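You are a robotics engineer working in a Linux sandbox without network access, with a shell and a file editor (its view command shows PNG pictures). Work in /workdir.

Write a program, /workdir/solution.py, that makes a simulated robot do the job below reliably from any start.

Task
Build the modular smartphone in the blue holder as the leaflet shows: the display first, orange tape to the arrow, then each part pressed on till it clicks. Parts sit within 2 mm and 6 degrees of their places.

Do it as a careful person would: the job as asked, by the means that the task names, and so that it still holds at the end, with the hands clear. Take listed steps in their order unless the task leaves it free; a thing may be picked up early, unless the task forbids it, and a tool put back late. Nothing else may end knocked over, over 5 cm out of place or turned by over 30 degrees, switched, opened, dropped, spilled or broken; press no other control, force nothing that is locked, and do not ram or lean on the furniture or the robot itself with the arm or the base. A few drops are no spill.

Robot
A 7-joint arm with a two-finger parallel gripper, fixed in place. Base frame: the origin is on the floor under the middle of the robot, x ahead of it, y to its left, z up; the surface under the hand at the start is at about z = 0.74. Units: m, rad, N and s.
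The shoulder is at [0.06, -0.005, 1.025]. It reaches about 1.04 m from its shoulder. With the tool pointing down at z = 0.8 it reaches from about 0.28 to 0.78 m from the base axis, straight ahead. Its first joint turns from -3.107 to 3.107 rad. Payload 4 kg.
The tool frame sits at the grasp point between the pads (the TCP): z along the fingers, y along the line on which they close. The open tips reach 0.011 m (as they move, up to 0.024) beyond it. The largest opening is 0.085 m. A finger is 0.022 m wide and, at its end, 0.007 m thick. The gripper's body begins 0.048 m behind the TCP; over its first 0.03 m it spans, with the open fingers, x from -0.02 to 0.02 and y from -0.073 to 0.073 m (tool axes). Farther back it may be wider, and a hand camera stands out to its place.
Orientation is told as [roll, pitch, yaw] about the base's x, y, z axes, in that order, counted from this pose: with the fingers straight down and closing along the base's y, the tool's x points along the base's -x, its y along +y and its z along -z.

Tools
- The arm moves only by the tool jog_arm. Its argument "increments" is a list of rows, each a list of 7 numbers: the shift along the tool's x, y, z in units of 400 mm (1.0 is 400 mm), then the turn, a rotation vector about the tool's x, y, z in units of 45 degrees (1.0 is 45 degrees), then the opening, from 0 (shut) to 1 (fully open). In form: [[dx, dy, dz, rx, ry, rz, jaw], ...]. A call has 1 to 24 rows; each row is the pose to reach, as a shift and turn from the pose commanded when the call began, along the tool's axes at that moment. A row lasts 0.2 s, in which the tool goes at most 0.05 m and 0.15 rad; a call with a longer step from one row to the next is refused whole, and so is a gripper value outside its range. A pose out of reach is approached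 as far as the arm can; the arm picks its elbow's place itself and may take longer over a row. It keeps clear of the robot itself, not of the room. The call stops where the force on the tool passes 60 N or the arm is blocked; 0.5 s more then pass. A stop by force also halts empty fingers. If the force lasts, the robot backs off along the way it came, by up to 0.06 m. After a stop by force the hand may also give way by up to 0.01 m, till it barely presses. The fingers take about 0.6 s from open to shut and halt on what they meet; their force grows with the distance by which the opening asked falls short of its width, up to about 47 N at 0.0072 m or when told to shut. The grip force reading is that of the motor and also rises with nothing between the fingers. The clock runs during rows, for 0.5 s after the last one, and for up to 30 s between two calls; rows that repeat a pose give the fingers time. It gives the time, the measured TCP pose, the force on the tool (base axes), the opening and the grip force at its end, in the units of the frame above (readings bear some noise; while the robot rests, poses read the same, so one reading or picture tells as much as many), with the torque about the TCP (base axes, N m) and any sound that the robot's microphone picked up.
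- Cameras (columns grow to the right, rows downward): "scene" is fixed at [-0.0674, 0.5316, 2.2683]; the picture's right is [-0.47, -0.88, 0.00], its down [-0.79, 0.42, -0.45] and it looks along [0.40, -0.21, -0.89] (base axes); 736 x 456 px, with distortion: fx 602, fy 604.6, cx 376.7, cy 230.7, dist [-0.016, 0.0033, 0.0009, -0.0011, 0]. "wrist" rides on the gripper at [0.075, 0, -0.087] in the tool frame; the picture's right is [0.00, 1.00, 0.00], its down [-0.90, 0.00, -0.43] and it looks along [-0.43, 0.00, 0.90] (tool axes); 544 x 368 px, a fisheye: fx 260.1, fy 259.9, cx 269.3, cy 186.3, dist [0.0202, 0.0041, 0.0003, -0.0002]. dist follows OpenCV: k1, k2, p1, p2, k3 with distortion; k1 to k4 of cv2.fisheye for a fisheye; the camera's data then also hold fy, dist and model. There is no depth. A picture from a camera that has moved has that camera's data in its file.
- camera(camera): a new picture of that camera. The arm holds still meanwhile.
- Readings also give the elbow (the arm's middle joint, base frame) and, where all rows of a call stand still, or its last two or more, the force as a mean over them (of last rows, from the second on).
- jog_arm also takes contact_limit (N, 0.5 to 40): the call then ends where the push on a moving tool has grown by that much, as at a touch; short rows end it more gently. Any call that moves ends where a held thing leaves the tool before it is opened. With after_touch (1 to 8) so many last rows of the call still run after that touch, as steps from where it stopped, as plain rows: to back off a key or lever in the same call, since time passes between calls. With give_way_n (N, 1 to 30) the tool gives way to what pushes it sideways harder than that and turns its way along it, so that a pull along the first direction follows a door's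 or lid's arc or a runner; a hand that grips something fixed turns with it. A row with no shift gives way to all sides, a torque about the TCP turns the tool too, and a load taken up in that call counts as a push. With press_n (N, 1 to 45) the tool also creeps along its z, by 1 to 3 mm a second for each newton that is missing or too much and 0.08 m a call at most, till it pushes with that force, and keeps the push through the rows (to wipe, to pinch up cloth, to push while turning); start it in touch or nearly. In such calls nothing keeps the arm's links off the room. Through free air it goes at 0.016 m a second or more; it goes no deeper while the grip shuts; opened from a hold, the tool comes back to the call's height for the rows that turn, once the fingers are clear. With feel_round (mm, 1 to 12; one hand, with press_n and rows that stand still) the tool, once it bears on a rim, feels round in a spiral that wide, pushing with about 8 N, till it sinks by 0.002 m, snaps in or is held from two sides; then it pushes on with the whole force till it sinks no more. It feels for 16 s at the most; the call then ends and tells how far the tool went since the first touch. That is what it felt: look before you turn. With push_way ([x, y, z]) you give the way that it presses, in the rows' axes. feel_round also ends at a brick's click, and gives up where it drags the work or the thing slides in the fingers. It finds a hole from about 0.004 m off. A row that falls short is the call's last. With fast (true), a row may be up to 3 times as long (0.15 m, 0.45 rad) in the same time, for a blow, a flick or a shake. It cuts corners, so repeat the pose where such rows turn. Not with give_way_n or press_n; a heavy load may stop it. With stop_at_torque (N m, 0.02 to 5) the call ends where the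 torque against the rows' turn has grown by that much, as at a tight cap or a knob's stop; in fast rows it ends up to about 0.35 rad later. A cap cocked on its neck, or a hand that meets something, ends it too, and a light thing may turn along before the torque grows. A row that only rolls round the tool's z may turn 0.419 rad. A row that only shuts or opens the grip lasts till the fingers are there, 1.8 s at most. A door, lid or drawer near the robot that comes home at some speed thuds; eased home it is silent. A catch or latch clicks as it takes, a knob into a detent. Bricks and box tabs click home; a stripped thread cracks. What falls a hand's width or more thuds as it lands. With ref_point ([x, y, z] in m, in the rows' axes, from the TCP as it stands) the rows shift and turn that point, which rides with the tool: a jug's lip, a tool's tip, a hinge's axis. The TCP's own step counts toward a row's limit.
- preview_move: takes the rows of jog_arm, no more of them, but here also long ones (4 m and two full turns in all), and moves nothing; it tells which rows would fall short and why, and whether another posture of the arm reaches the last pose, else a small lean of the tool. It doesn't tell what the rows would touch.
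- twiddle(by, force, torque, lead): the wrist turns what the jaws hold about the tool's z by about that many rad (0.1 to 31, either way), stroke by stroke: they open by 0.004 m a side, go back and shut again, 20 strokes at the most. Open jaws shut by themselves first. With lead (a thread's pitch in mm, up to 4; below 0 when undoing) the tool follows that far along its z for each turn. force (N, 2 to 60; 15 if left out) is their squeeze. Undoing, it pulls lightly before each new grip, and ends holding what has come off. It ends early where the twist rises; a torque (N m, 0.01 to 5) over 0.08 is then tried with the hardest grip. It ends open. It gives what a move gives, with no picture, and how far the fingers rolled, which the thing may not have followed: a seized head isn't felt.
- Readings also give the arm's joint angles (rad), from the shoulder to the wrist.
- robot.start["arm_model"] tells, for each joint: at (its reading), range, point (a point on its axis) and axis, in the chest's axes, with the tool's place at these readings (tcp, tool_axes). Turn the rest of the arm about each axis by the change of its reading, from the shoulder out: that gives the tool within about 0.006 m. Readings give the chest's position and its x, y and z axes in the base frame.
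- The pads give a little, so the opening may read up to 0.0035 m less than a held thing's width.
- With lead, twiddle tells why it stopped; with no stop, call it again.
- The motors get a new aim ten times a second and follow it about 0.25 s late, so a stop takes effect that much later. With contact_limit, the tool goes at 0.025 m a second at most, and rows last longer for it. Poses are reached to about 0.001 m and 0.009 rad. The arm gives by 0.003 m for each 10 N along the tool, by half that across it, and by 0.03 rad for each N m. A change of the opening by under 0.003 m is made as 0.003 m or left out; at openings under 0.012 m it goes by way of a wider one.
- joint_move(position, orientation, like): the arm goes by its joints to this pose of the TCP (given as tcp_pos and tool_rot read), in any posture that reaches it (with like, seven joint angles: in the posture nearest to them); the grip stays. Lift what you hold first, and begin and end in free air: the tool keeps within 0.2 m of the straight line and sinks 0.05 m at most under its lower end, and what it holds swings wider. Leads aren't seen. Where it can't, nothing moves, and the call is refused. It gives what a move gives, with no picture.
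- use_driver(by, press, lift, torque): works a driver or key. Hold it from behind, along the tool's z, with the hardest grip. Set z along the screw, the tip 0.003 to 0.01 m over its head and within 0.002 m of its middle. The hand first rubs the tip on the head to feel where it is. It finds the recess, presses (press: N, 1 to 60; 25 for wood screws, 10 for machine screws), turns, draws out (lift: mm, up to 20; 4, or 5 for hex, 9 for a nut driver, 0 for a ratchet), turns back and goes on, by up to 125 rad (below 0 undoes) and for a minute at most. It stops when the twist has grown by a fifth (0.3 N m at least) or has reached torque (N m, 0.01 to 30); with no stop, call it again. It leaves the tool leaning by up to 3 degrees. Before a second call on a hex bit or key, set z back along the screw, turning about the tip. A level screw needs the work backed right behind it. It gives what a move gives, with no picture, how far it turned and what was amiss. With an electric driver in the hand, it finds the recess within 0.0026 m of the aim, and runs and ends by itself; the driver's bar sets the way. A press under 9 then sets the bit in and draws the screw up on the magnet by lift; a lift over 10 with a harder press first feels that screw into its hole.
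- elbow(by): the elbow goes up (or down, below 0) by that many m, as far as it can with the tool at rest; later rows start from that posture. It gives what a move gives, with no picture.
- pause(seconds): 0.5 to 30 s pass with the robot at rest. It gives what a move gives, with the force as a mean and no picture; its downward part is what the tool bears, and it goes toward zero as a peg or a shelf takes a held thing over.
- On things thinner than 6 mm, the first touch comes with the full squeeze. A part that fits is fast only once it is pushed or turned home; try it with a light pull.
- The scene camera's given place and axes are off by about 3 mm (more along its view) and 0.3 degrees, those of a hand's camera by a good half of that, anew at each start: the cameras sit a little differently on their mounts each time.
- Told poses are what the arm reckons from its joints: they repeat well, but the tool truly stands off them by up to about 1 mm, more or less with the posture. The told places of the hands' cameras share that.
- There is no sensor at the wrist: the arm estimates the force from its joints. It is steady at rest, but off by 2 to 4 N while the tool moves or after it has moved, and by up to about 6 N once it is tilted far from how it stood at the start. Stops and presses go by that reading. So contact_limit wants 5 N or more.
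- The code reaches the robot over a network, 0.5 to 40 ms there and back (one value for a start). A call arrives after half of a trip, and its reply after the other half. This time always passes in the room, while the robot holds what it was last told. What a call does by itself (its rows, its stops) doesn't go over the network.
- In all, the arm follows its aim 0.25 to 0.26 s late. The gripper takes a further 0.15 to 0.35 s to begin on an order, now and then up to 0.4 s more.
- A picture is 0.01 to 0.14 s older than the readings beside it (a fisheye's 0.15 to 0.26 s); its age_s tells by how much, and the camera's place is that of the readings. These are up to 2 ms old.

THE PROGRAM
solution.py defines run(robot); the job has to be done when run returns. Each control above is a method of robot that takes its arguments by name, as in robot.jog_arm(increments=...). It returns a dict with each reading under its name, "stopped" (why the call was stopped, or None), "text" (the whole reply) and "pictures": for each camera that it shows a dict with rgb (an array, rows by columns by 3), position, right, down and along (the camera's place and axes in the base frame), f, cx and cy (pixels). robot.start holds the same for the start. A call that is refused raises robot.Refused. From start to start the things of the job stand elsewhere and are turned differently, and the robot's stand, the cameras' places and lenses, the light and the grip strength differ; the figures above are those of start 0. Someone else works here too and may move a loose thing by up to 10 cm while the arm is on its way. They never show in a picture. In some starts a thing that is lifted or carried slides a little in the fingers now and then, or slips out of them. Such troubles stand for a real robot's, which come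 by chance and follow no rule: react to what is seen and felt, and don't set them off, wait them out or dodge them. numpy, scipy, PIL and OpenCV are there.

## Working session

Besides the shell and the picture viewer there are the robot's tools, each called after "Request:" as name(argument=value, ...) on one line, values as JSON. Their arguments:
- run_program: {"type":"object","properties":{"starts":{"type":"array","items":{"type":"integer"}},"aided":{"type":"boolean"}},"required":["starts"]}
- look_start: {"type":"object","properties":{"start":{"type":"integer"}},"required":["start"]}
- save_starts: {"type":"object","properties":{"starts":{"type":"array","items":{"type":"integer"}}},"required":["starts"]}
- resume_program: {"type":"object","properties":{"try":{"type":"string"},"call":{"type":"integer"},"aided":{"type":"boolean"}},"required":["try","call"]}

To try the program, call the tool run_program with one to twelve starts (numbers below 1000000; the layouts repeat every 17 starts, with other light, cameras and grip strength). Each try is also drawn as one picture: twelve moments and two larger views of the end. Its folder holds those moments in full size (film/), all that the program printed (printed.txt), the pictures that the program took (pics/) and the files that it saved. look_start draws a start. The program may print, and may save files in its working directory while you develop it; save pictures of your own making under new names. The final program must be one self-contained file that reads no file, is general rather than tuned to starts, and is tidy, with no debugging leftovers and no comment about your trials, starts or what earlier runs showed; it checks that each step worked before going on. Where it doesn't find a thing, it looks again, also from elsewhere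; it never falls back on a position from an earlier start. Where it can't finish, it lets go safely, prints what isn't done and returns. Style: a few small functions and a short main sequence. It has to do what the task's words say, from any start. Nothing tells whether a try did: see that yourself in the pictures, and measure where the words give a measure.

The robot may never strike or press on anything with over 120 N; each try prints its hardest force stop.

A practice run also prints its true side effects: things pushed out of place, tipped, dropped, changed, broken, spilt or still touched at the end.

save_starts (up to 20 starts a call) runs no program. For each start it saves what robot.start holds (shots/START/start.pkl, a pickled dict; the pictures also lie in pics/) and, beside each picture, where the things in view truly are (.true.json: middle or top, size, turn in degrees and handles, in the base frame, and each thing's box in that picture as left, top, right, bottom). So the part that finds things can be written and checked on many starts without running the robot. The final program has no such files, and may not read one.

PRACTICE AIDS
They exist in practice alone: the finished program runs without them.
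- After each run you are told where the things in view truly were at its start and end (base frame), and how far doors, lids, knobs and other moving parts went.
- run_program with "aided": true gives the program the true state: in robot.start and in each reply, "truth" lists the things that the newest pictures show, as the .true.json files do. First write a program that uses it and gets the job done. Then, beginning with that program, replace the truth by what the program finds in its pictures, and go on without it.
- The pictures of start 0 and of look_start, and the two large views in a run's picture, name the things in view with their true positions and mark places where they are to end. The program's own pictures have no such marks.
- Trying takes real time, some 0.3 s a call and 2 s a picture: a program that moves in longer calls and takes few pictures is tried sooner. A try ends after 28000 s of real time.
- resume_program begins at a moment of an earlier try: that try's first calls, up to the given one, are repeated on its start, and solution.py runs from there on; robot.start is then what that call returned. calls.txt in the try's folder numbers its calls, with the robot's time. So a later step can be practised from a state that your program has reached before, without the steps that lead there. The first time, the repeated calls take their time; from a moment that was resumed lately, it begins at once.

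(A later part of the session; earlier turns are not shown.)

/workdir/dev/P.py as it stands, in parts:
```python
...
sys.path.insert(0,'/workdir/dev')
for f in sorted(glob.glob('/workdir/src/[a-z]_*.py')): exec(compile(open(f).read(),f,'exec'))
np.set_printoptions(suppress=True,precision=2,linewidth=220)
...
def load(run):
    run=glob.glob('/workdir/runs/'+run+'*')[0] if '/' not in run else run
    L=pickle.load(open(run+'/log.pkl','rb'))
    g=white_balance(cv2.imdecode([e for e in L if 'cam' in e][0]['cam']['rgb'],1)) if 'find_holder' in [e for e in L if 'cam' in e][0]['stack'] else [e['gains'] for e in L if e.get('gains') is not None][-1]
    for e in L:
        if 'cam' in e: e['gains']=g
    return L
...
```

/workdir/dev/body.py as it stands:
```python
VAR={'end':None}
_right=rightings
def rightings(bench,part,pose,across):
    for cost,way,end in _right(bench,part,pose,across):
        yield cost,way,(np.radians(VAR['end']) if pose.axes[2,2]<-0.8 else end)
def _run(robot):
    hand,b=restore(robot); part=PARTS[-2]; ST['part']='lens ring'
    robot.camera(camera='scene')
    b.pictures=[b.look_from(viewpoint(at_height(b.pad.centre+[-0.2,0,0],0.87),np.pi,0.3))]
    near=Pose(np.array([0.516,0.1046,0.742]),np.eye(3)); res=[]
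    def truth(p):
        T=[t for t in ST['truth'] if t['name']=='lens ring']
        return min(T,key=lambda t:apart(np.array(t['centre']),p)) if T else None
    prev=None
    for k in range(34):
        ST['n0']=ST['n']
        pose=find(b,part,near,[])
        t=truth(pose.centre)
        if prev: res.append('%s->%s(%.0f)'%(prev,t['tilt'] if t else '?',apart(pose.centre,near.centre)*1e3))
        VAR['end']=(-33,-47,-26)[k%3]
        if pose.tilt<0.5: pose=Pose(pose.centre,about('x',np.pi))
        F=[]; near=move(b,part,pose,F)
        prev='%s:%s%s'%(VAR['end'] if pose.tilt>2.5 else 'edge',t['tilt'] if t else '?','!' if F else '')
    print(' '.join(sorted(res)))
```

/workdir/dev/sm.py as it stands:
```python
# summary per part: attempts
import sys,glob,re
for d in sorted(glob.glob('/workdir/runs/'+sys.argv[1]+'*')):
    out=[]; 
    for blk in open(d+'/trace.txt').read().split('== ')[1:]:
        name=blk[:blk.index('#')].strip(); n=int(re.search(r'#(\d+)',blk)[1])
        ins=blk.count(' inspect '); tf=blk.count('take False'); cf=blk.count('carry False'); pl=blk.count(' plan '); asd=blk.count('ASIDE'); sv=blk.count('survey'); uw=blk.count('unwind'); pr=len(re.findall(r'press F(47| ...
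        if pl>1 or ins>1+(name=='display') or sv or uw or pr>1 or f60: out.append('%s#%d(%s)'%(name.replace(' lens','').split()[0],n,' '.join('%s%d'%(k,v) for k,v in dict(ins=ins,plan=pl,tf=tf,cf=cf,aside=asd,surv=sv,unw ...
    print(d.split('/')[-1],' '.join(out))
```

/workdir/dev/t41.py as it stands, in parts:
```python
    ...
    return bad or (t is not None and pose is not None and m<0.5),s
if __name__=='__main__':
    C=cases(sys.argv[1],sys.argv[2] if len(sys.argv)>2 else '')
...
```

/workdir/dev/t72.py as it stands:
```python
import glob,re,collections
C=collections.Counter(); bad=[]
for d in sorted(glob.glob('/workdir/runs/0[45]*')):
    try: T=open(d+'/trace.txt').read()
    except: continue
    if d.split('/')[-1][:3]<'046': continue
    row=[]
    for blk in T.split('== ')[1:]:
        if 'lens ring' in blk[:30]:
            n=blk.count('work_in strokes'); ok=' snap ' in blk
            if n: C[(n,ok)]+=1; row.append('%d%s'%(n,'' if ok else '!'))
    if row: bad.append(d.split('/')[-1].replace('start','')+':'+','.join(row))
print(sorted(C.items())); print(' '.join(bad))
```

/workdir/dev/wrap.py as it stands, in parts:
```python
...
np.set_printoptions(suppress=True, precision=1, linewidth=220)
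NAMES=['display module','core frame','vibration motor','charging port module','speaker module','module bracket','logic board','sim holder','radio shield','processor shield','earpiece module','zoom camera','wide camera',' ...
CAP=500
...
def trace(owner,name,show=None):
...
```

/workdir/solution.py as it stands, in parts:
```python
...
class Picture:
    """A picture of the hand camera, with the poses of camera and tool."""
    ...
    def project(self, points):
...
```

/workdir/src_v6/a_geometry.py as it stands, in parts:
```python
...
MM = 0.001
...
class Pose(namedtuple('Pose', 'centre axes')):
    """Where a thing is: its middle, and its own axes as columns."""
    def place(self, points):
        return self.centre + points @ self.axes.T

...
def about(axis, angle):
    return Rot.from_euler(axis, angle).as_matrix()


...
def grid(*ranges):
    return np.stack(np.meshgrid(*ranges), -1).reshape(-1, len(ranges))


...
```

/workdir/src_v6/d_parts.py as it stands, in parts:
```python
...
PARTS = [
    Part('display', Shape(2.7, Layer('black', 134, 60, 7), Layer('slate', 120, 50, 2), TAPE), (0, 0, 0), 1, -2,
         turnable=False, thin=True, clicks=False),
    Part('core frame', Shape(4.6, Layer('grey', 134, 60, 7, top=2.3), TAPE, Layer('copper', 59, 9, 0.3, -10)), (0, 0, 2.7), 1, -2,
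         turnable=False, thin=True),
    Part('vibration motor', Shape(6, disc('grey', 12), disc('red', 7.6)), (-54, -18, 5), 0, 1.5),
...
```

```bash
cd /workdir && python3 dev/sm.py 060 && awk '/== processor/,0' runs/060_start133/trace.txt | cut -c1-260 | head -90
```

```text
060_start125 first#851(ins2 plan1) second#941(ins2 plan1)
060_start126 processor#500(ins2 plan1 hard2) first#881(ins2 plan1) second#965(ins2 plan1)
060_start127 core#123(ins2 plan2 cf1 hard1) battery#692(ins2 plan1 hard2) first#904(ins2 plan1) second#995(ins2 plan1)
060_start128 first#822(ins4 plan3 aside2 unw1) second#1005(ins2 plan1)
060_start129 battery#689(ins3 plan3 cf2 hard1) first#931(ins4 plan2 F601) second#1103(ins2 plan1)
060_start130 core#132(ins2 plan2 cf1 hard1) module#358(ins2 plan2 hard1) logic#444(ins2 plan2 tf1 hard1) zoom#687(ins3 plan2 cf1) camera#948(ins3 plan3 tf1 aside1 hard1) first#1072(ins10 plan5 F601) second#1598(ins2 plan1)
060_start131 logic#353(ins2 plan1 hard1) first#861(ins2 plan1) second#949(ins2 plan1)
060_start132 core#116(ins1 plan1 hard1 F601) first#847(ins2 plan1) second#943(ins2 plan1)
060_start133 core#137(ins2 plan1 hard1) logic#376(ins3 plan3 cf1 aside1 hard1) processor#583(ins12 plan7 cf1 hard10)
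== processor shield #583 t=744
   inspect #583 at [491. -55. 749.] -> 0.89 [490.7 -56.  753.9] y71.0 t0 
   plan [491, -56, 776]@[0, 161] -> [650, 166, 788]@[0, 180] w12 
   take True e [0.2 0.1 0.6] w 12.1 F 44
     #603 install/carry t=781 stopped in row 8: the held thing left the tool; the commanded pose is now the measured one  [576.8  62.5 799.6] [-1.2, -0.3, -0.8]
   carry False w 4.4 F 0
   inspect #605 at [562.  43. 773.] -> 0.87 [557.3  42.9 746.9] y-101.7 t0 
   plan [557, 43, 769]@[0, 168] -> [650, 166, 788]@[0, 180] w12 
    press F5 -> 0.2 | [0.4 -0.  0.2]1 [0.4 -0.  0.2]3 [0.4 -0.1 0.2]6 [-0.1 -0.  0.3]-1
   take True e [0.  0.1 0.5] w 12.1 F 51
   carry True w 12.1 F 51
    press F5 -> 0.1 | [0.1 -0.  0.2]1 [0.1 0.1 0.1]3 [0.1 0.1 0.1]4 [-0.3 0.3 0.8]0
    press F47 -> -0.7 | [0.2 0.4 -0.7]42 [0.1 0.4 -0.7]43 [0.1 0.4 -0.7]46 [0.4 0.5 0. ]1
   inspect #654 at [650. 166. 765.] -> 0.85 [650.4 166.  765.6] y-90.3 t0 
    press F6 -> -0.1 | [0.5 0.3 0. ]5 [0.5 0.3 0. ]5 [0.4 0.3 -0.1]8 [-0.6 -0.5 0.8]-1
    press F50 -> -0.8 | [0.3 0.3 -0.8]44 [0.2 0.3 -0.8]46 [0.2 0.3 -0.8]50 [1.2 0.4 -0.4]0
   inspect #692 at [650. 166. 766.] -> 0.86 [649.9 165.9 764.9] y-90.7 t0 
   plan [650, 166, 787]@[0, 179] -> [650, 166, 788]@[0, 180] w12 
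   take True e [-0.  -0.1  0.6] w 12.1 F 52
   carry True w 12.1 F 52
    press F5 -> -0.2 | [-0.2 -0.  0.3]2 [-0.5 0.1 -0.2]3 [-0.5 -0. -0.2]5 [-0.4 0.2 -0. ]0
    press F47 -> -1.0 | [0.1 0.4 -0.8]33 [-0.  0.5 -0.9]38 [0.1 0.4 -1. ]39 [0.2 0.6 -0.4]1
   inspect #740 at [650. 166. 765.] -> 0.87 [650.1 166.2 764.8] y-90.6 t0 
    press F6 -> -0.2 | [0. -0. -0.1]1 [0.1 -0. -0.2]3 [0.1 -0. -0.2]5 [-0.1 -0.  0. ]0
    press F50 -> -0.9 | [0.  0.2 -0.9]45 [0.  0.1 -0.9]48 [0.  0.1 -0.9]49 [1.4 0.1 0. ]0
   inspect #776 at [650. 166. 765.] -> 0.89 [650.4 166.  765. ] y-90.5 t0 
   plan [650, 166, 787]@[0, 180] -> [650, 166, 788]@[0, 180] w12 
   take True e [0.1 0.2 0.7] w 12.1 F 51
   carry True w 12.1 F 50
    press F5 -> -0.3 | [0.  0.1 -0.1]-1 [0.2 0.3 -0.3]1 [0.1 0.4 -0.3]4 [-0.5 -0.1 0.1]0
    press F47 -> -1.0 | [-0.3 -0.3 -0.8]24 [-0.3 -0.3 -0.9]30 [-0.2 -0.2 -1. ]33 [-0.1 -0.2 -0.4]1
   inspect #823 at [650. 166. 765.] -> 0.90 [650.  165.8 765.3] y89.8 t0 
    press F6 -> -0.1 | [0.2 -0.2 0. ]2 [0.2 -0.2 -0.1]5 [0.1 -0.2 -0.1]6 [0.1 -0.1 0. ]0
    press F50 -> -0.7 | [0.4 0.2 -0.7]48 [0.4 0.2 -0.7]49 [0.3 0.2 -0.7]52 [0.6 0.4 0. ]2
   inspect #865 at [650. 166. 765.] -> 0.91 [650.1 166.1 765. ] y-90.6 t0 
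   plan [650, 166, 787]@[0, 179] -> [650, 166, 788]@[0, 180] w12 
   take True e [0.1 0.1 0.8] w 12.1 F 48
   carry True w 12.1 F 48
    press F5 -> -0.4 | [-0.1 0.1 -0.1]0 [0.  0.1 -0.3]3 [0.1 0.1 -0.4]4 [0.1 0.2 -0.2]0
    press F47 -> -1.1 | [0.  0.2 -0.5]19 [0.1 0.3 -0.6]25 [0.  0.2 -1.1]30 [0.  0.5 -0.6]1
   inspect #912 at [650. 166. 765.] -> 0.89 [650.5 166.1 765.2] y-90.1 t0 
    press F6 -> -0.3 | [0.3 0.4 -0.1]0 [0.4 0.3 -0.2]1 [0.3 0.3 -0.3]4 [-0. -0.4 -0.1]-1
    press F50 -> -0.9 | [0.2 -0. -0.9]46 [0.2 -0. -0.9]48 [0.1 -0. -0.9]50 [1.  0.4 -0.1]1
   inspect #954 at [651. 166. 765.] -> 0.84 [650.3 166.  765.3] y-90.0 t0 
   plan [650, 166, 788]@[0, 180] -> [650, 166, 788]@[0, 180] w12 
   take True e [-0.2  0.1  0.3] w 12.1 F 44
   carry True w 12.1 F 44
    press F5 -> 0.3 | [0.2 0.2 0.7]1 [-0.2 0.2 0.3]2 [-0.2 0.2 0.3]5 [-0.1 0.2 0.3]0
    press F47 -> -0.6 | [-0.3 0.2 -0.6]44 [-0.4 0.2 -0.6]46 [-0.4 0.2 -0.6]47 [0.3 0.5 0.2]1
   inspect #1002 at [650. 166. 765.] -> 0.87 [650.2 166.  765.4] y-90.2 t0 
    press F6 -> -0.1 | [0.1 -0.3 -0.1]3 [0.1 -0.3 -0.1]4 [0.1 -0.4 -0.1]7 [-0.5 -0.1 0. ]2
    press F50 -> -0.9 | [0.8 0.6 -0.9]50 [0.9 0.6 -0.9]52 [0.9 0.6 -0.9]55 [1.2 0.8 0. ]3
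   inspect #1041 at [650. 166. 765.] -> 0.87 [650.1 166.  765.3] y89.8 t0 
   plan [650, 166, 788]@[0, 180] -> [650, 166, 788]@[0, 180] w12 
   take True e [0.4 0.3 0.5] w 12.1 F 46
   carry True w 12.1 F 46
    press F5 -> 0.2 | [-0.2 -0.1 0.5]0 [0.3 0.2 0.5]2 [0. 0.4 0.2]4 [0. 0.4 0.3]0
Traceback (most recent call last):
  File "solution.py", line 1442, in g
    try: r=f(*a,**k)
           ~^^^^^^^^
  File "solution.py", line 1376, in install
    near = pose if pressed else move(bench, part, pose, failed)
                                ~~~~^^^^^^^^^^^^^^^^^^^^^^^^^^^
  File "solution.py", line 1348, in move
    put_in(bench, part, way)
    ~~~~~~^^^^^^^^^^^^^^^^^^
  File "solution.py", line 1442, in g
    try: r=f(*a,**k)
           ~^^^^^^^^
  File "solution.py", line 1326, in put_in
    hand.press(way.put, SNAP_FORCE if height < ON_RIM else 12, deepest=MM)
    ~~~~~~~~~~^^^^^^^^^^^^^^^^^^^^^^^^^^^^^^^^^^^^^^^^^^^^^^^^^^^^^^^^^^^^
  File "solution.py", line 1442, in g
    try: r=f(*a,**k)
           ~^^^^^^^^
  File "solution.py", line 693, in press
    back = self.bear_down(goal, force, deepest)
  File "solution.py", line 681, in bear_down
    if not self.jog([(at_height(shift, -stride), -sum(bends) * more)] * 2):
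           ~~~~~~~~^^^^^^^^^^^^^^^^^^^^^^^^^^^^^^^^^^^^^^^^^^^^^^^^^^^^^^^
  File "solution.py", line 609, in jog
    return self.note(self.robot.jog_arm(increments=np.array(rows).tolist(), **options))
                     ~~~~~~~~~~~~~~~~~~^^^^^^^^^^^^^^^^^^^^^^^^^^^^^^^^^^^^^^^^^^^^^^^
  File "solution.py", line 1416, in call
    if ST['n']>5000 or ST['n']-ST.get('n0',0)>(2000 if 'ring' in str(ST['part']) else CAP): ST['n0']=ST['n']; raise RuntimeError('cap')
                                                                                                              ^^^^^^^^^^^^^^^^^^^^^^^^^
RuntimeError: cap

     #1085  t=1279 stopped in row 3: the force on the tool changed by as much as was asked; the commanded pose now lies on the row's line, as far along as the tool got  [650.5 165.3 788.1] [-2.5, -0.2, 2.1]
```

View /workdir/runs/060_start133/film.png

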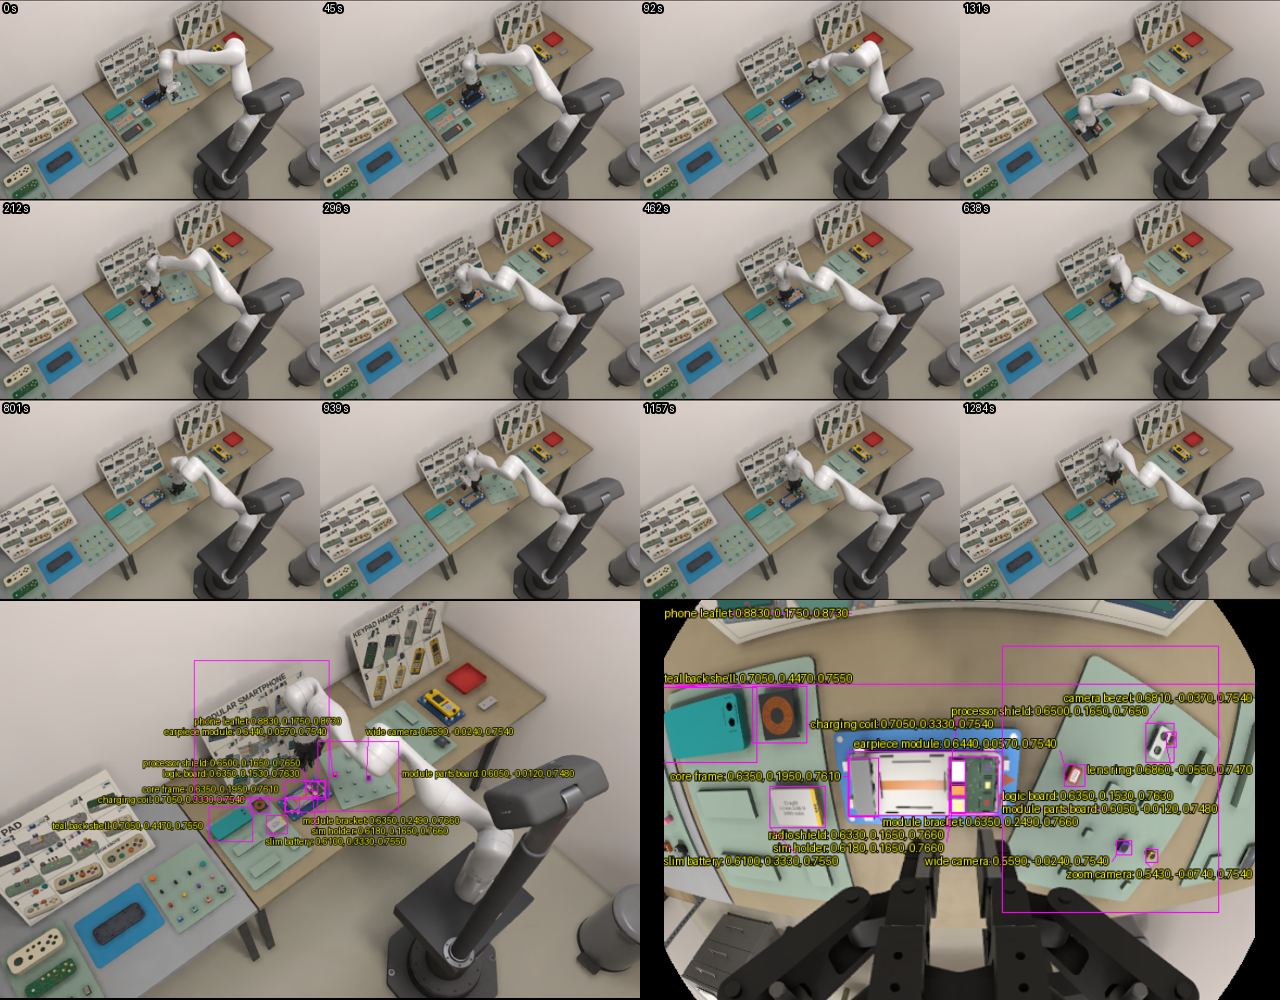

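```bash
cd /workdir && cat dev/lg.py && python3 - <<'E'
import pickle,numpy as np,cv2,sys
sys.path.insert(0,'dev')
exec(open('solution.py').read().split('# ================================================================ development')[0])
L=pickle.load(open('runs/060_start133/log.pkl','rb'))
cams=[e for e in L if e['call']=='camera' and e['part']=='processor shield']
print([e['n'] for e in cams])
pts=[(490.7,-56,756.4)]*3+[(557.3,42.9,750)]*3+[(650.4,166,768)]*6
tiles=[]
for e,p in zip(cams,pts):
    d=dict(e['cam']); d['rgb']=cv2.imdecode(d['rgb'],1)
    P=Picture(d,e['mount'],e['gains'],e['width'])
    u,v=P.project(np.array(p)*1e-3).round().astype(int)
    t=cv2.getRectSubPix(d['rgb'],(70,70),(float(u),float(v)))
    tiles.append(cv2.resize(t,None,fx=5,fy=5,interpolation=cv2.INTER_CUBIC))
im=np.vstack([np.hstack(tiles[i:i+3]) for i in range(0,9,3)])
cv2.imwrite('dev/v1.png',im[...,::-1])
E
```

```text
import sys,pickle,glob,numpy as np
np.set_printoptions(suppress=True,precision=1,linewidth=220)
run=glob.glob('/workdir/runs/'+sys.argv[1]+'*')[0]
L=pickle.load(open(run+'/log.pkl','rb')); a,b=int(sys.argv[2]),int(sys.argv[3])
for e in L:
    if a<=e['n']<=b:
        if 'tcp_pos' not in e: print(e['n'],e['call']); continue
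        kw=dict(e['kw']); inc=kw.pop('increments',None)
        s='' if inc is None else '%dx %s %s o%.1f'%(len(inc),np.array(inc[-1][:3])*400,np.array(inc[-1][3:6])*45,inc[-1][6]*85)
        print(e['n'],'/'.join(e['stack'][-2:]),e['call'] if inc is None else '',s,kw or '','->',np.array(e['tcp_pos'])*1e3,np.degrees(e['tool_rot']),'F',np.array(e['wrist_force']),'w%.1f g%.0f'%(e['gripper_width']*1e3,e['grasp_force']),(e.get('stopped') or '')[:50],e.get('heard') or '')
[586, 589, 592, 608, 611, 614, 657, 660, 663, 695, 698, 701, 743, 746, 749, 779, 782, 785, 826, 829, 832, 868, 871, 874, 915, 918, 921, 957, 960, 963, 1005, 1008, 1011, 1045, 1048, 1051]
```

View /workdir/dev/v1.png

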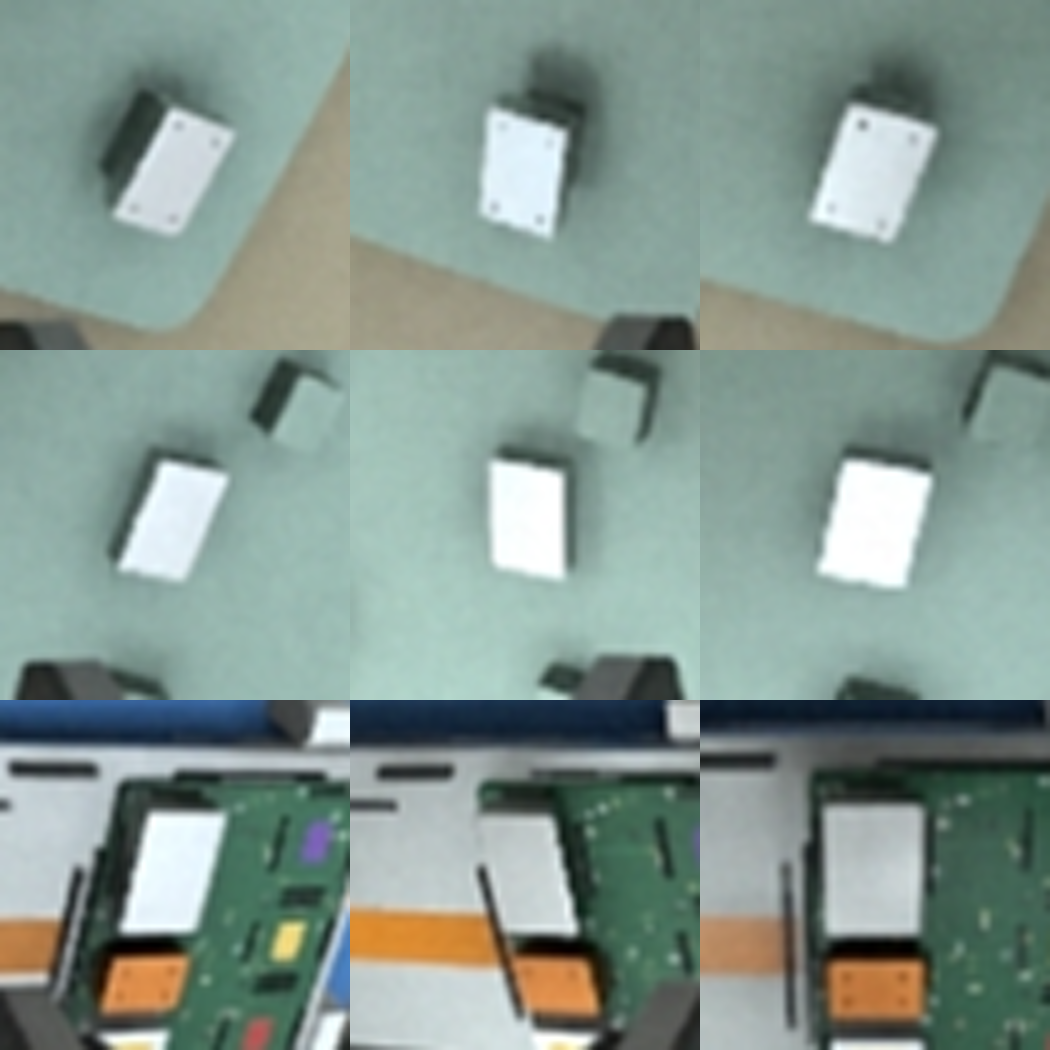

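```bash
cd /workdir && cat > dev/t80.py <<'E'
# collect (part, pose, close pictures) for every inspection in logs
import pickle,numpy as np,cv2,sys,glob,re
exec(''.join(open(f).read() for f in sorted(glob.glob('/workdir/src/[a-z]_*.py'))))
def inspections(run,names):
    L=pickle.load(open(run+'/log.pkl','rb')); cams=[e for e in L if e['call']=='camera']
    part=None
    for line in open(run+'/trace.txt'):
        if line.startswith('== '): part=line[3:line.index('#')].strip()
        m=re.match(r'\s+inspect #(\d+) at .* -> ([\d.]+) \[(.*?)\] y(\S+) t(\d+)',line)
        if m and part in names:
            n=int(m[1]); c=np.array(m[3].split(),float)*1e-3
            P=[]
            for e in [e for e in cams if e['n']>n][:3]:
                d=dict(e['cam']); d['rgb']=cv2.imdecode(d['rgb'],1); P.insert(0,Picture(d,e['mount'],e['gains'],e['width']))
            yield part,n,float(m[2]),Pose(c,about('z',np.radians(float(m[4])))),int(m[5]),P
def rectify(shape,pose,P,s=8,half=(12,12)):
    g=grid(np.arange(-half[0],half[0],1/s),np.arange(-half[1],half[1],1/s),[shape.layers[0].top-shape.size[2]/MM/2])*MM
    px=P.project(pose.place(g)).reshape(2*half[1]*s,2*half[0]*s,2).astype(np.float32)
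    return cv2.remap(P.rgb,px,None,cv2.INTER_CUBIC).clip(0,255).astype(np.uint8)
if __name__=='__main__':
    names=['speaker','radio shield','processor shield','module bracket','camera bezel']; SH={p.name:p.shape for p in PARTS}
    rows=[]
    for run in sorted(glob.glob('/workdir/runs/060*'))[:6]:
        row={}
        for part,n,mark,pose,t,P in inspections(run,names):
            if part not in row: row[part]=np.hstack([rectify(SH[part],pose,p,*((5,(12,12)) if part in names[:3] else (2,(15,30)))) for p in P])
        rows.append(np.hstack([row[k] for k in names]))
    cv2.imwrite('dev/v1.png',np.vstack(rows)[...,::-1])
E
export OMP_NUM_THREADS=1; python3 dev/t80.py
```

```text
(no output)
```

View /workdir/dev/v1.png

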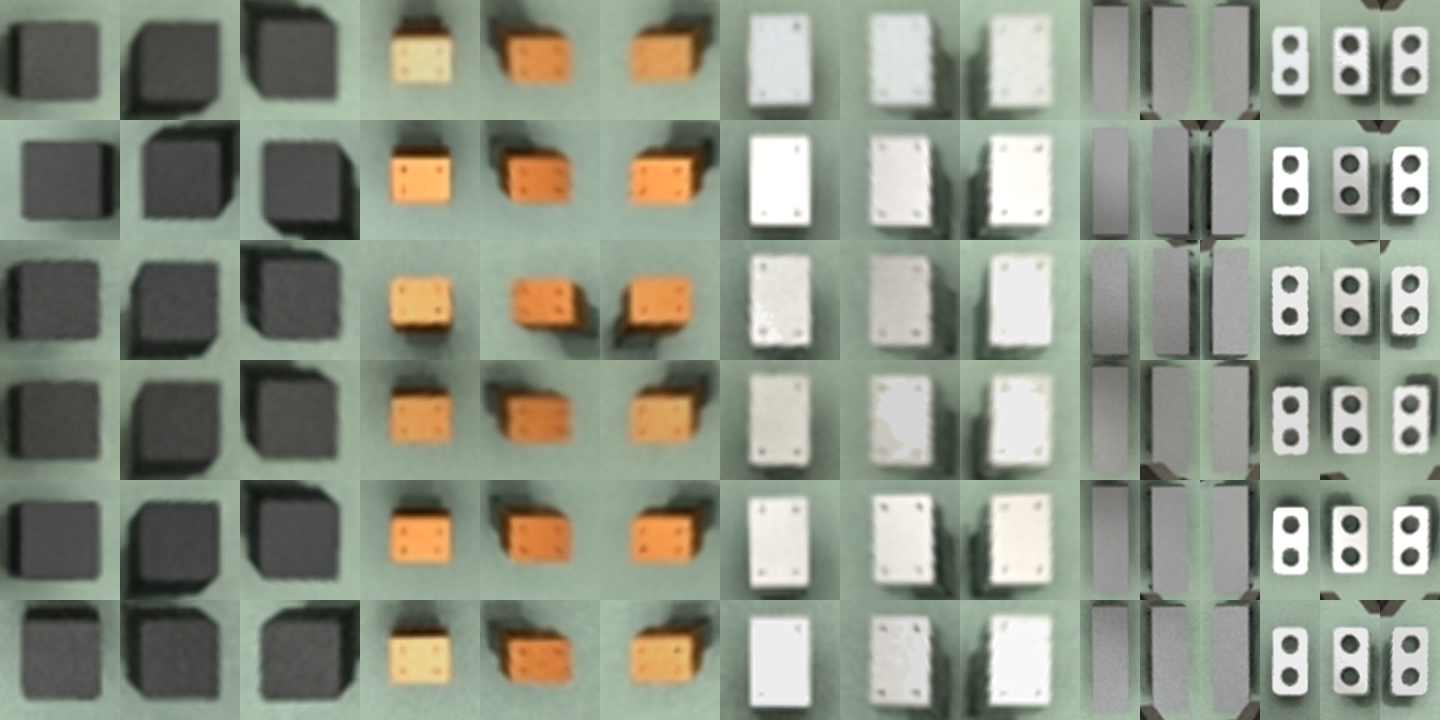

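```bash
cd /workdir && cat dev/mkres.py; echo ------; cat dev/drop_small.py; echo -----; cat dev/t76.py | head -60; grep -n "" runs/060_start133/calls.txt | sed -n '1,3p;580,586p' | cut -c1-200
```

```text
# usage: mkres.py run call body.py  -> dev/_res.py with restored bench
import sys,pickle,glob,re,numpy as np
exec(open('/workdir/dev/P.py').read())
run,call,body=sys.argv[1],int(sys.argv[2]),sys.argv[3]
d=glob.glob('/workdir/runs/'+run+'*')[0]
L=pickle.load(open(d+'/log.pkl','rb'))
C=[e for e in L if 'cam' in e and e['n']<=call]
offs=[]
for e in C:
    prev=[q for q in L if q['n']<e['n'] and 'tcp_pos' in q][-1]
    if e.get('gains') is not None: offs.append(pic(e).tool.centre-prev['tcp_pos'])
l=[l for l in open(d+'/trace.txt') if l.strip().startswith('calibrate')][-1]
v=[float(x) for x in re.findall(r'-?[\d.]+',l)[:4]]
last=[e for e in L if e['n']<=call and 'increments' in e['kw']][-1]
part=[e for e in L if e['n']>call][0]['part']
src='''
def restore(robot):
    hand=Hand(robot); hand.mount=np.array(%r); hand.gains=np.array(%r); hand.offsets=[np.array(%r)]*30; hand.opening=%r
    b=Bench.__new__(Bench); b.hand=hand; b.close=[]; b.emptied=[]; b.pictures=[]; b.blocked=np.ones_like(LANES); b.bezel_shift=STILL
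    b.pad=Pose(np.array(%r)*MM,about('z',np.radians(%r))); k=[p.name for p in PARTS].index(%r)
    b.fitted=0; b.taken=set(); b.terrain=Terrain(b.pad)
    for q in PARTS[:k]: b.note_fitted(q)
    return hand,b
'''%(C[-1]['mount'].tolist(),C[-1]['gains'].tolist(),np.mean(offs,0).tolist(),last['kw']['increments'][-1][6]*0.085,v[:3],v[3],part)
open('/workdir/dev/_res.py','w').write(src+open(body).read())
------
ALLPARTS=True
# drop harness: large parts only, each let fall once on its way
SMALL=('vibration motor','charging port','speaker','SIM holder','radio shield','processor shield','earpiece','zoom camera','wide camera','first lens ring','second lens ring')
if not globals().get('ALLPARTS'):
    NAMES=[n for n,p in zip(NAMES,PARTS) if p.name not in SMALL]; PARTS[:]=[p for p in PARTS if p.name not in SMALL]
DROPPED={p.name for p in PARTS if p.name not in SMALL}; _go=Hand.go
def _dropgo(s,goal,step=0.04,**o):
    if 'carry' in STACK and step==0.02 and ST['part'] not in DROPPED and apart(goal.centre,s.pose.centre)>0.05:
        DROPPED.add(ST['part'])
        rng=np.random.default_rng(int(abs(s.pose.centre.sum())*1e7)%100000)
        now=s.pose; shift=goal.centre-now.centre; start=tool_angles(now); swing=tool_angles(goal)-start
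        count=int(max(np.linalg.norm(shift)/step,np.abs(swing).sum()/0.14))+1
        k=int(rng.integers(1,min(count,22)+1)); rows=[]
        for i in range(1,k+3):
            f=min(i/count,1); t=now.turn_to(Pose(None,tool_axes(start+swing*f)))
            rows.append([*(shift*f@now.axes/0.4),*(t@now.axes/(np.pi/4)),min(1,(s.opening+(i>k-1)*0.016)/OPEN)])
        s.opening=rows[-1][-1]*OPEN
        s.note(s.robot.jog_arm(increments=np.array(rows).tolist())); s.reply['stopped']='the held thing left the tool'
        say('   DROP at %d/%d'%(k,count))
        return False
    return _go(s,goal,step,**o)
Hand.go=_dropgo
CAP=450
-----
import glob,pickle,sys,numpy as np
np.set_printoptions(precision=1,suppress=True)
for pat in sys.argv[1:]:
    d=glob.glob('/workdir/runs/'+pat+'*')[0]; L=pickle.load(open(d+'/log.pkl','rb')); print(pat); last=None; n=0
    for e in L:
        if 'ring' not in str(e['part']) or 'tcp_pos' not in e or e['call']=='camera' or 'inspect' in e['stack']: continue
        p=np.array(e['tcp_pos']); T=[t for t in e.get('truth') or [] if t['name']=='lens ring' and np.linalg.norm(np.array(t['centre'])-p)<0.06]
        if not T or 'put_in' in e['stack']: continue
        t=T[0]; key=(e['stack'][1:],t['tilt'])
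        if key!=last and n<60:
            n+=1; print('  #%d'%e['n'],'/'.join(e['stack'][1:]),'pitch %.0f'%np.degrees(e['tool_rot'][1]),'w%.1f'%(e['gripper_width']*1e3),'tcp',p*1e3,'ring',np.array(t['centre'])*1e3,'t',t['tilt'],'F',e['wrist_force'][2])
        last=key
1:1 8.5 s joint_move
2:2 10.1 s jog_arm
3:3 11.1 s pause
580:580 739.7 s jog_arm
581:581 741.2 s jog_arm
582:582 742.7 s jog_arm
583:583 744.0 s jog_arm
584:584 760.5 s jog_arm
585:585 761.5 s pause
586:586 761.5 s camera
```

```bash
cd /workdir && awk '/== camera bezel/,0' runs/060_start130/trace.txt | cut -c1-330; awk '/== first/,/== second/' runs/060_start129/trace.txt | cut -c1-330; python3 dev/t72.py 060
```

```text
== camera bezel #948 t=1180
   inspect #948 at [618. -27. 753.] -> 0.83 [616.7 -26.5 754.3] y-90.0 t0 
   plan [615, -26, 776]@[5, 180] -> [542, 140, 794]@[5, 180] w17 
     #971 install/take t=1216 stopped in row 3: the held thing left the tool; the commanded pose is now the measured one  [615.9 -27.2 780.2] [-1.0, -0.4, -0.5]
   take False e [ 1.2 -0.2  4.6] w 12.7 F 0
    rival_mark 0.00
   inspect #973 at [617. -26. 754.] -> 0.56 [616.7 -36.4 751.2] y-89.9 t37 
   plan [617, -37, 773]@[17, 91] -> [415, 202, 763]@[52, 149] w33 ASIDE roll 1 bite 9.7
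   take True e [ 0.1 -0.2  0.3] w 32.9 F 20
   carry True w 32.9 F 20
   press F4 -> -0.1 | [-0.2 0.  3.4]-1 [-0.1 0.2 1.9]-1 [-0.4 0.1 -0.1]-1 [-0.4 0.1 0. ]-1
   inspect #1012 at [425. 195. 745.] -> 0.80 [425.8 195.  742.7] y148.2 t0 
   plan [425, 194, 768]@[20, 238] -> [543, 140, 798]@[20, 180] w17 
    press F5 -> -0.8 | [0.4 -0.4 -0.8]1 [0.3 -0.3 -0.8]2 [0.3 -0.3 -0.8]5 [0.3 -0.2 -0.8]3
   take True e [-0.2 -0.4 -0.8] w 16.8 F 22
   carry True w 16.8 F 22
    press F5 -> 0.6 | [0.6 -0.1 1. ]-1 [0.2 -0.2 0.8]0 [0.4 -0.2 0.6]5 [0.2 -0.1 0.8]0
     press F6 -> 1.7 | [0.3 0.2 1.8]4 [0.2 0.1 1.7]6 [-0.  0.1 1.7]8 [-0.  0.2 2. ]1
     #1069 put_in/press_home/press t=1338  snap [544.7 139.6 798. ] [-1.6, -0.8, 33.0]
     press F50 -> -0.1 | [0.9 0.2 1. ]27 [0.4 0.3 -0.1]33 [0.4 0.3 -0.1]32 [0.4 0.2 0.6]3
== first lens ring #1072 t=1342
    rival_mark 0.00
   inspect #1072 at [417. 106. 745.] -> 0.59 [415.8 106.  742.2] y-145.6 t0 
   plan [416, 106, 765]@[0, 189] -> [552, 140, 798]@[0, 180] w14 
    press F5 -> -0.4 | [-0.3 0.1 -0.3]0 [-0.3 0.2 -0.3]2 [-0.3 0.2 -0.4]4 [-0.3 0.1 -0.3]0
   take True e [-0.1  0.3 -0.7] w 13.2 F 42
   carry True w 13.2 F 42
    press F5 -> 1.0 | [0.2 0.2 1. ]1 [0.1 0.1 1. ]5 [0.2 0.1 1. ]6 [-0.  0.2 1.1]0
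    rival_mark 0.00
   inspect #1112 at [552. 140. 776.] -> 0.68 [552.4 139.7 777.6] y-174.0 t0 
   measure_bezel [0.3 0.2 0. ]
    press F6 -> 0.8 | [-0.2 0.5 1. ]2 [-0.1 0.5 0.9]4 [-0.2 0.5 0.8]7 [-0.1 0.6 1.2]0
     #1155 install/press_home/work_in t=1459 stopped in row 10: the force on the tool passed its limit at 60 N (the readings are from after the stop); the commanded pose is now the measured one  [552.1 141.6 803.4] [-2.1, 0.1, 2.3]
    work_in strokes 12 snaps 16 | [0.2 0.6 0.2]35 [0.3 0.9 0.2]34 [-0.5 2.2 1.3]2 []
    rival_mark 0.00
   inspect #1156 at [552. 140. 778.] -> 0.68 [552.7 140.8 777.4] y102.1 t0 
   measure_bezel [0.8 0.9 0. ]
   plan [553, 141, 800]@[0, 189] -> [553, 141, 798]@[0, 180] w14 
   take True e [ 0.   0.2 -0.3] w 13.7 F 42
   carry True w 13.2 F 42
    press F5 -> 1.5 | [0.2 -0.2 1.9]0 [0.3 0. 1.5]1 [0.4 0. 1.5]5 [0.3 0. 1.6]0
    rival_mark 0.00
   inspect #1191 at [553. 141. 776.] -> 0.69 [553.5 140.4 777.6] y5.0 t0 
   measure_bezel [0.9 0.8 0. ]
    press F6 -> 0.9 | [0.3 -0.1 1. ]2 [0.3 -0.1 0.9]4 [0.4 -0.1 0.9]4 [0.4 -0.  1. ]1
    work_in strokes 42 snaps 16 | [0.6 -0.2 0.2]39 [1. 1.4 0.2]37 [1.1 2.3 0.2]36 [0.7 1.7 0.3]36 [0.8 0.8 0.3]37 [0.5 -0.6 0.3]38 [0.3 -0.7 0.4]37 []
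    rival_mark 0.00
   inspect #1271 at [553. 140. 778.] -> 0.67 [552.3 140.1 777.4] y93.3 t0 
   measure_bezel [0.4 0.7 0. ]
   plan [552, 140, 800]@[0, 189] -> [553, 140, 798]@[0, 180] w14 
   take True e [ 0.3  0.2 -0.2] w 13.7 F 43
   carry True w 13.7 F 43
    press F5 -> 0.8 | [0.2 0.1 0.9]5 [0.3 -0.  0.8]6 [0.4 -0.  0.8]8 [0.1 -0.2 1. ]1
    rival_mark 0.00
   inspect #1306 at [553. 140. 776.] -> 0.68 [552.9 140.3 777.4] y87.6 t0 
   measure_bezel [0.2 0.7 0. ]
    press F6 -> 1.0 | [0.4 0.2 1.1]4 [0.3 0.1 1.1]4 [0.3 0.1 1. ]8 [0.1 -0.  1.3]0
    work_in strokes 42 snaps 16 | [0.8 0.2 0.3]34 [1.2 2. 0.4]34 [0.9 2.7 0.4]35 [1. 2. 0.3]36 [0.8 1. 0.5]34 [0.4 0.4 0.4]34 [0.2 0.2 0.4]33 []
    rival_mark 0.00
   inspect #1386 at [553. 140. 777.] -> 0.66 [552.2 140.6 777.5] y88.3 t0 
   measure_bezel [0.2 0.7 0. ]
   plan [552, 141, 800]@[0, 189] -> [552, 140, 798]@[0, 180] w14 
   take True e [ 0.2 -0.1  0.3] w 13.2 F 42
   carry True w 13.2 F 42
    press F5 -> 1.5 | [-0.2 -0.3 1.6]0 [-0.1 -0.3 1.5]3 [-0.1 -0.3 1.5]5 [-0.2 -0.3 1.7]0
    rival_mark 0.00
   inspect #1427 at [552. 140. 776.] -> 0.66 [552.5 140.2 777.6] y123.8 t0 
   measure_bezel [0.6 0.7 0. ]
    press F6 -> 0.9 | [-0.  0.5 1.1]2 [-0.1 0.5 1. ]4 [-0.1 0.5 0.9]6 [-0.5 0.4 1.3]0
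    work_in strokes 42 snaps 16 | [0.9 0.7 0.3]35 [1.2 2.4 0.5]34 [0.2 3.8 0.4]33 [0.5 3.2 0.5]35 [0.7 1.5 0.3]33 [0.4 0.8 0.4]36 [0.5 0.7 0.4]35 []
    rival_mark 0.00
   inspect #1502 at [553. 140. 778.] -> 0.68 [552.5 140.  777.9] y133.4 t0 
   measure_bezel [0.4 0.6 0. ]
   plan [553, 140, 800]@[0, 189] -> [553, 140, 798]@[0, 180] w14 
   take True e [-0.2  0.1  0.2] w 13.7 F 43
   carry True w 13.7 F 42
    press F5 -> 1.8 | [0.5 -0.2 2. ]1 [0.6 -0.1 1.9]2 [0.5 -0.2 1.8]6 [0.1 -0.3 2. ]1
    rival_mark 0.00
   inspect #1537 at [553. 140. 776.] -> 0.67 [552.4 139.9 777.5] y88.0 t0 
   measure_bezel [0.1 0.5 0. ]
    press F6 -> 1.1 | [-0.1 0.  1. ]3 [0.2 -0.1 1.2]5 [0.2 -0.1 1.1]7 [0.2 0. 1.4]1
     #1586 install/press_home/work_in t=2164  snap [553.  140.3 801.2] [-0.2, -0.1, 33.5]
     press F26 -> -1.0 | [0.4 0.1 -0.9]26 [0.4 0.1 -0.9]28 [0.5 0.2 -1. ]31 [0.3 0. -0.2]4
    work_in strokes 17 snaps 17 | [0.3 0.2 0.2]35 [0.9 0.4 0.5]35 [0.6 0.5 -0.9]33 [0.6 0.5 -0.9]33 []
== second lens ring #1598 t=2176
    rival_mark 0.00
   inspect #1598 at [378.  56. 745.] -> 0.58 [378.7  54.9 742.6] y-160.8 t0 
   plan [379, 55, 765]@[0, 189] -> [536, 140, 798]@[0, 180] w14 
    press F5 -> -0.8 | [0.2 -0.3 -0.8]1 [0.2 -0.3 -0.8]3 [0.1 -0.2 -0.8]6 [0. -0.3 -0.8]0
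   take True e [ 0.1  0.  -1.3] w 13.2 F 42
   carry True w 13.2 F 42
    press F5 -> 1.0 | [0.1 0. 1.1]1 [0.2 0. 1. ]4 [0.4 -0.1 1. ]6 [0.1 -0.2 1.2]0
    rival_mark 0.00
   inspect #1641 at [536. 140. 776.] -> 0.70 [536.3 139.9 777.9] y91.5 t0 
   measure_bezel [0.5 0.4 0. ]
    press F6 -> 0.9 | [0.2 0.1 1. ]4 [0.1 0.1 1. ]5 [0.2 0.2 0.9]7 [0.3 0.1 1.2]1
     #1690 install/press_home/work_in t=2309  snap [537.7 137.5 801.2] [0.8, -2.9, 33.1]
     press F26 -> -0.7 | [0.3 0.3 -0.6]22 [0.3 0.3 -0.6]24 [0.2 0.3 -0.7]27 [0.4 0.4 0.1]0
    work_in strokes 17 snaps 18 | [0.4 -0.  0.4]34 [0.5 -0.8 0.6]36 [0.9 -2.1 -0.9]33 [0.9 -2.1 -0.9]33 []
== first lens ring #931 t=1167
    rival_mark 0.00
   inspect #931 at [ 748. -147.  745.] -> 0.53 [ 748.2 -147.8  747.2] y18.9 t0 
   plan [751, -147, 771]@[5, 189] -> [705, 89, 799]@[5, 180] w14 
    press F5 -> -1.3 | [0.7 -0. -1.3]4 [0.7 -0. -1.3]6 [0.7 0.1 -1.3]7 [-0.3 -0. -1.3]1
   take True e [ 0.2  0.3 -1.4] w 13.5 F 30
   carry True w 13.5 F 30
    press F5 -> 0.1 | [0.1 0.1 0.2]3 [0.2 0.1 0.1]6 [0.3 0. 0.1]8 [0. 0. 0.2]1
    rival_mark 0.00
   inspect #978 at [702.  89. 776.] -> 0.64 [701.8  88.6 777.3] y-165.2 t0 
   measure_bezel [-0.1  0.2  0. ]
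    press F6 -> 0.5 | [-0.  0.1 0.7]3 [-0.  0.3 0.6]4 [-0.1 0.3 0.5]7 [-0.  0.3 0.8]1
     #1017 install/press_home/work_in t=1276 stopped in row 9: the force on the tool passed its limit at 60 N (the readings are from after the stop); the commanded pose is now the measured one  [702.1  89.2 802.4] [0.9, -2.7, 4.6]
    work_in strokes 8 snaps 16 | [0.5 0.5 -0.2]37 [0.5 0. 0.6]4 []
    rival_mark 0.00
   inspect #1018 at [702.  89. 777.] -> 0.66 [702.1  89.7 777.3] y3.6 t0 
   measure_bezel [-0.1  0.9  0. ]
   plan [702, 90, 799]@[0, 189] -> [702, 89, 798]@[0, 180] w14 
   take True e [-0.1  0.3  0.1] w 13.3 F 33
   carry True w 13.3 F 33
    press F5 -> 1.5 | [0. -0.5 1.6]3 [0.1 -0.4 1.5]6 [0.2 -0.4 1.5]7 [-0.3 -0.4 1.7]1
    rival_mark 0.00
   inspect #1050 at [702.  89. 776.] -> 0.67 [702.3  89.1 777.2] y-157.5 t0 
   measure_bezel [-0.3  0.7  0. ]
    press F6 -> 0.3 | [0.3 0.1 0.4]4 [0.3 0. 0.3]6 [0.2 0. 0.3]7 [0.1 0.1 0.6]0
     #1091 install/press_home/work_in t=1354  snap [701.6  90.2 800.4] [2.8, -1.1, 36.3]
     press F26 -> -1.3 | [0.3 0. -1.2]23 [0.4 0.1 -1.3]25 [0.4 0.1 -1.3]28 [0.4 -0.1 -0.3]1
    work_in strokes 3 snaps 17 | [0.5 -0.1 -0.1]37 [0.2 0.5 -1.4]36 []
== second lens ring #1103 t=1366
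[((1, False), 1), ((1, True), 41), ((2, True), 7), ((3, True), 8), ((4, True), 4), ((5, True), 1), ((8, False), 1)]
046_54:1,1 046_55:8! 046_56:1,1 046_57:1,1 049_55:3,3 050_58:1,1 050_59:1,1 050_60:2,1 050_61:1,1 050_64:1,3 050_65:1,1 050_69:1,1 054_83:1,1 054_84:3,1 056_100:2,1 056_101:4,3 056_102:1,4 056_103:1,5 056_104:2,1 056_105:2,1 056_106:1,1 056_107:1,1 057_101:3,4 057_110:1,1 057_111:2,1! 057_112:1,1 057_113:1,1 057_114:1,1 057_115:2,3 057_116:1,1 057_55:2,4 057_84:3,1
```

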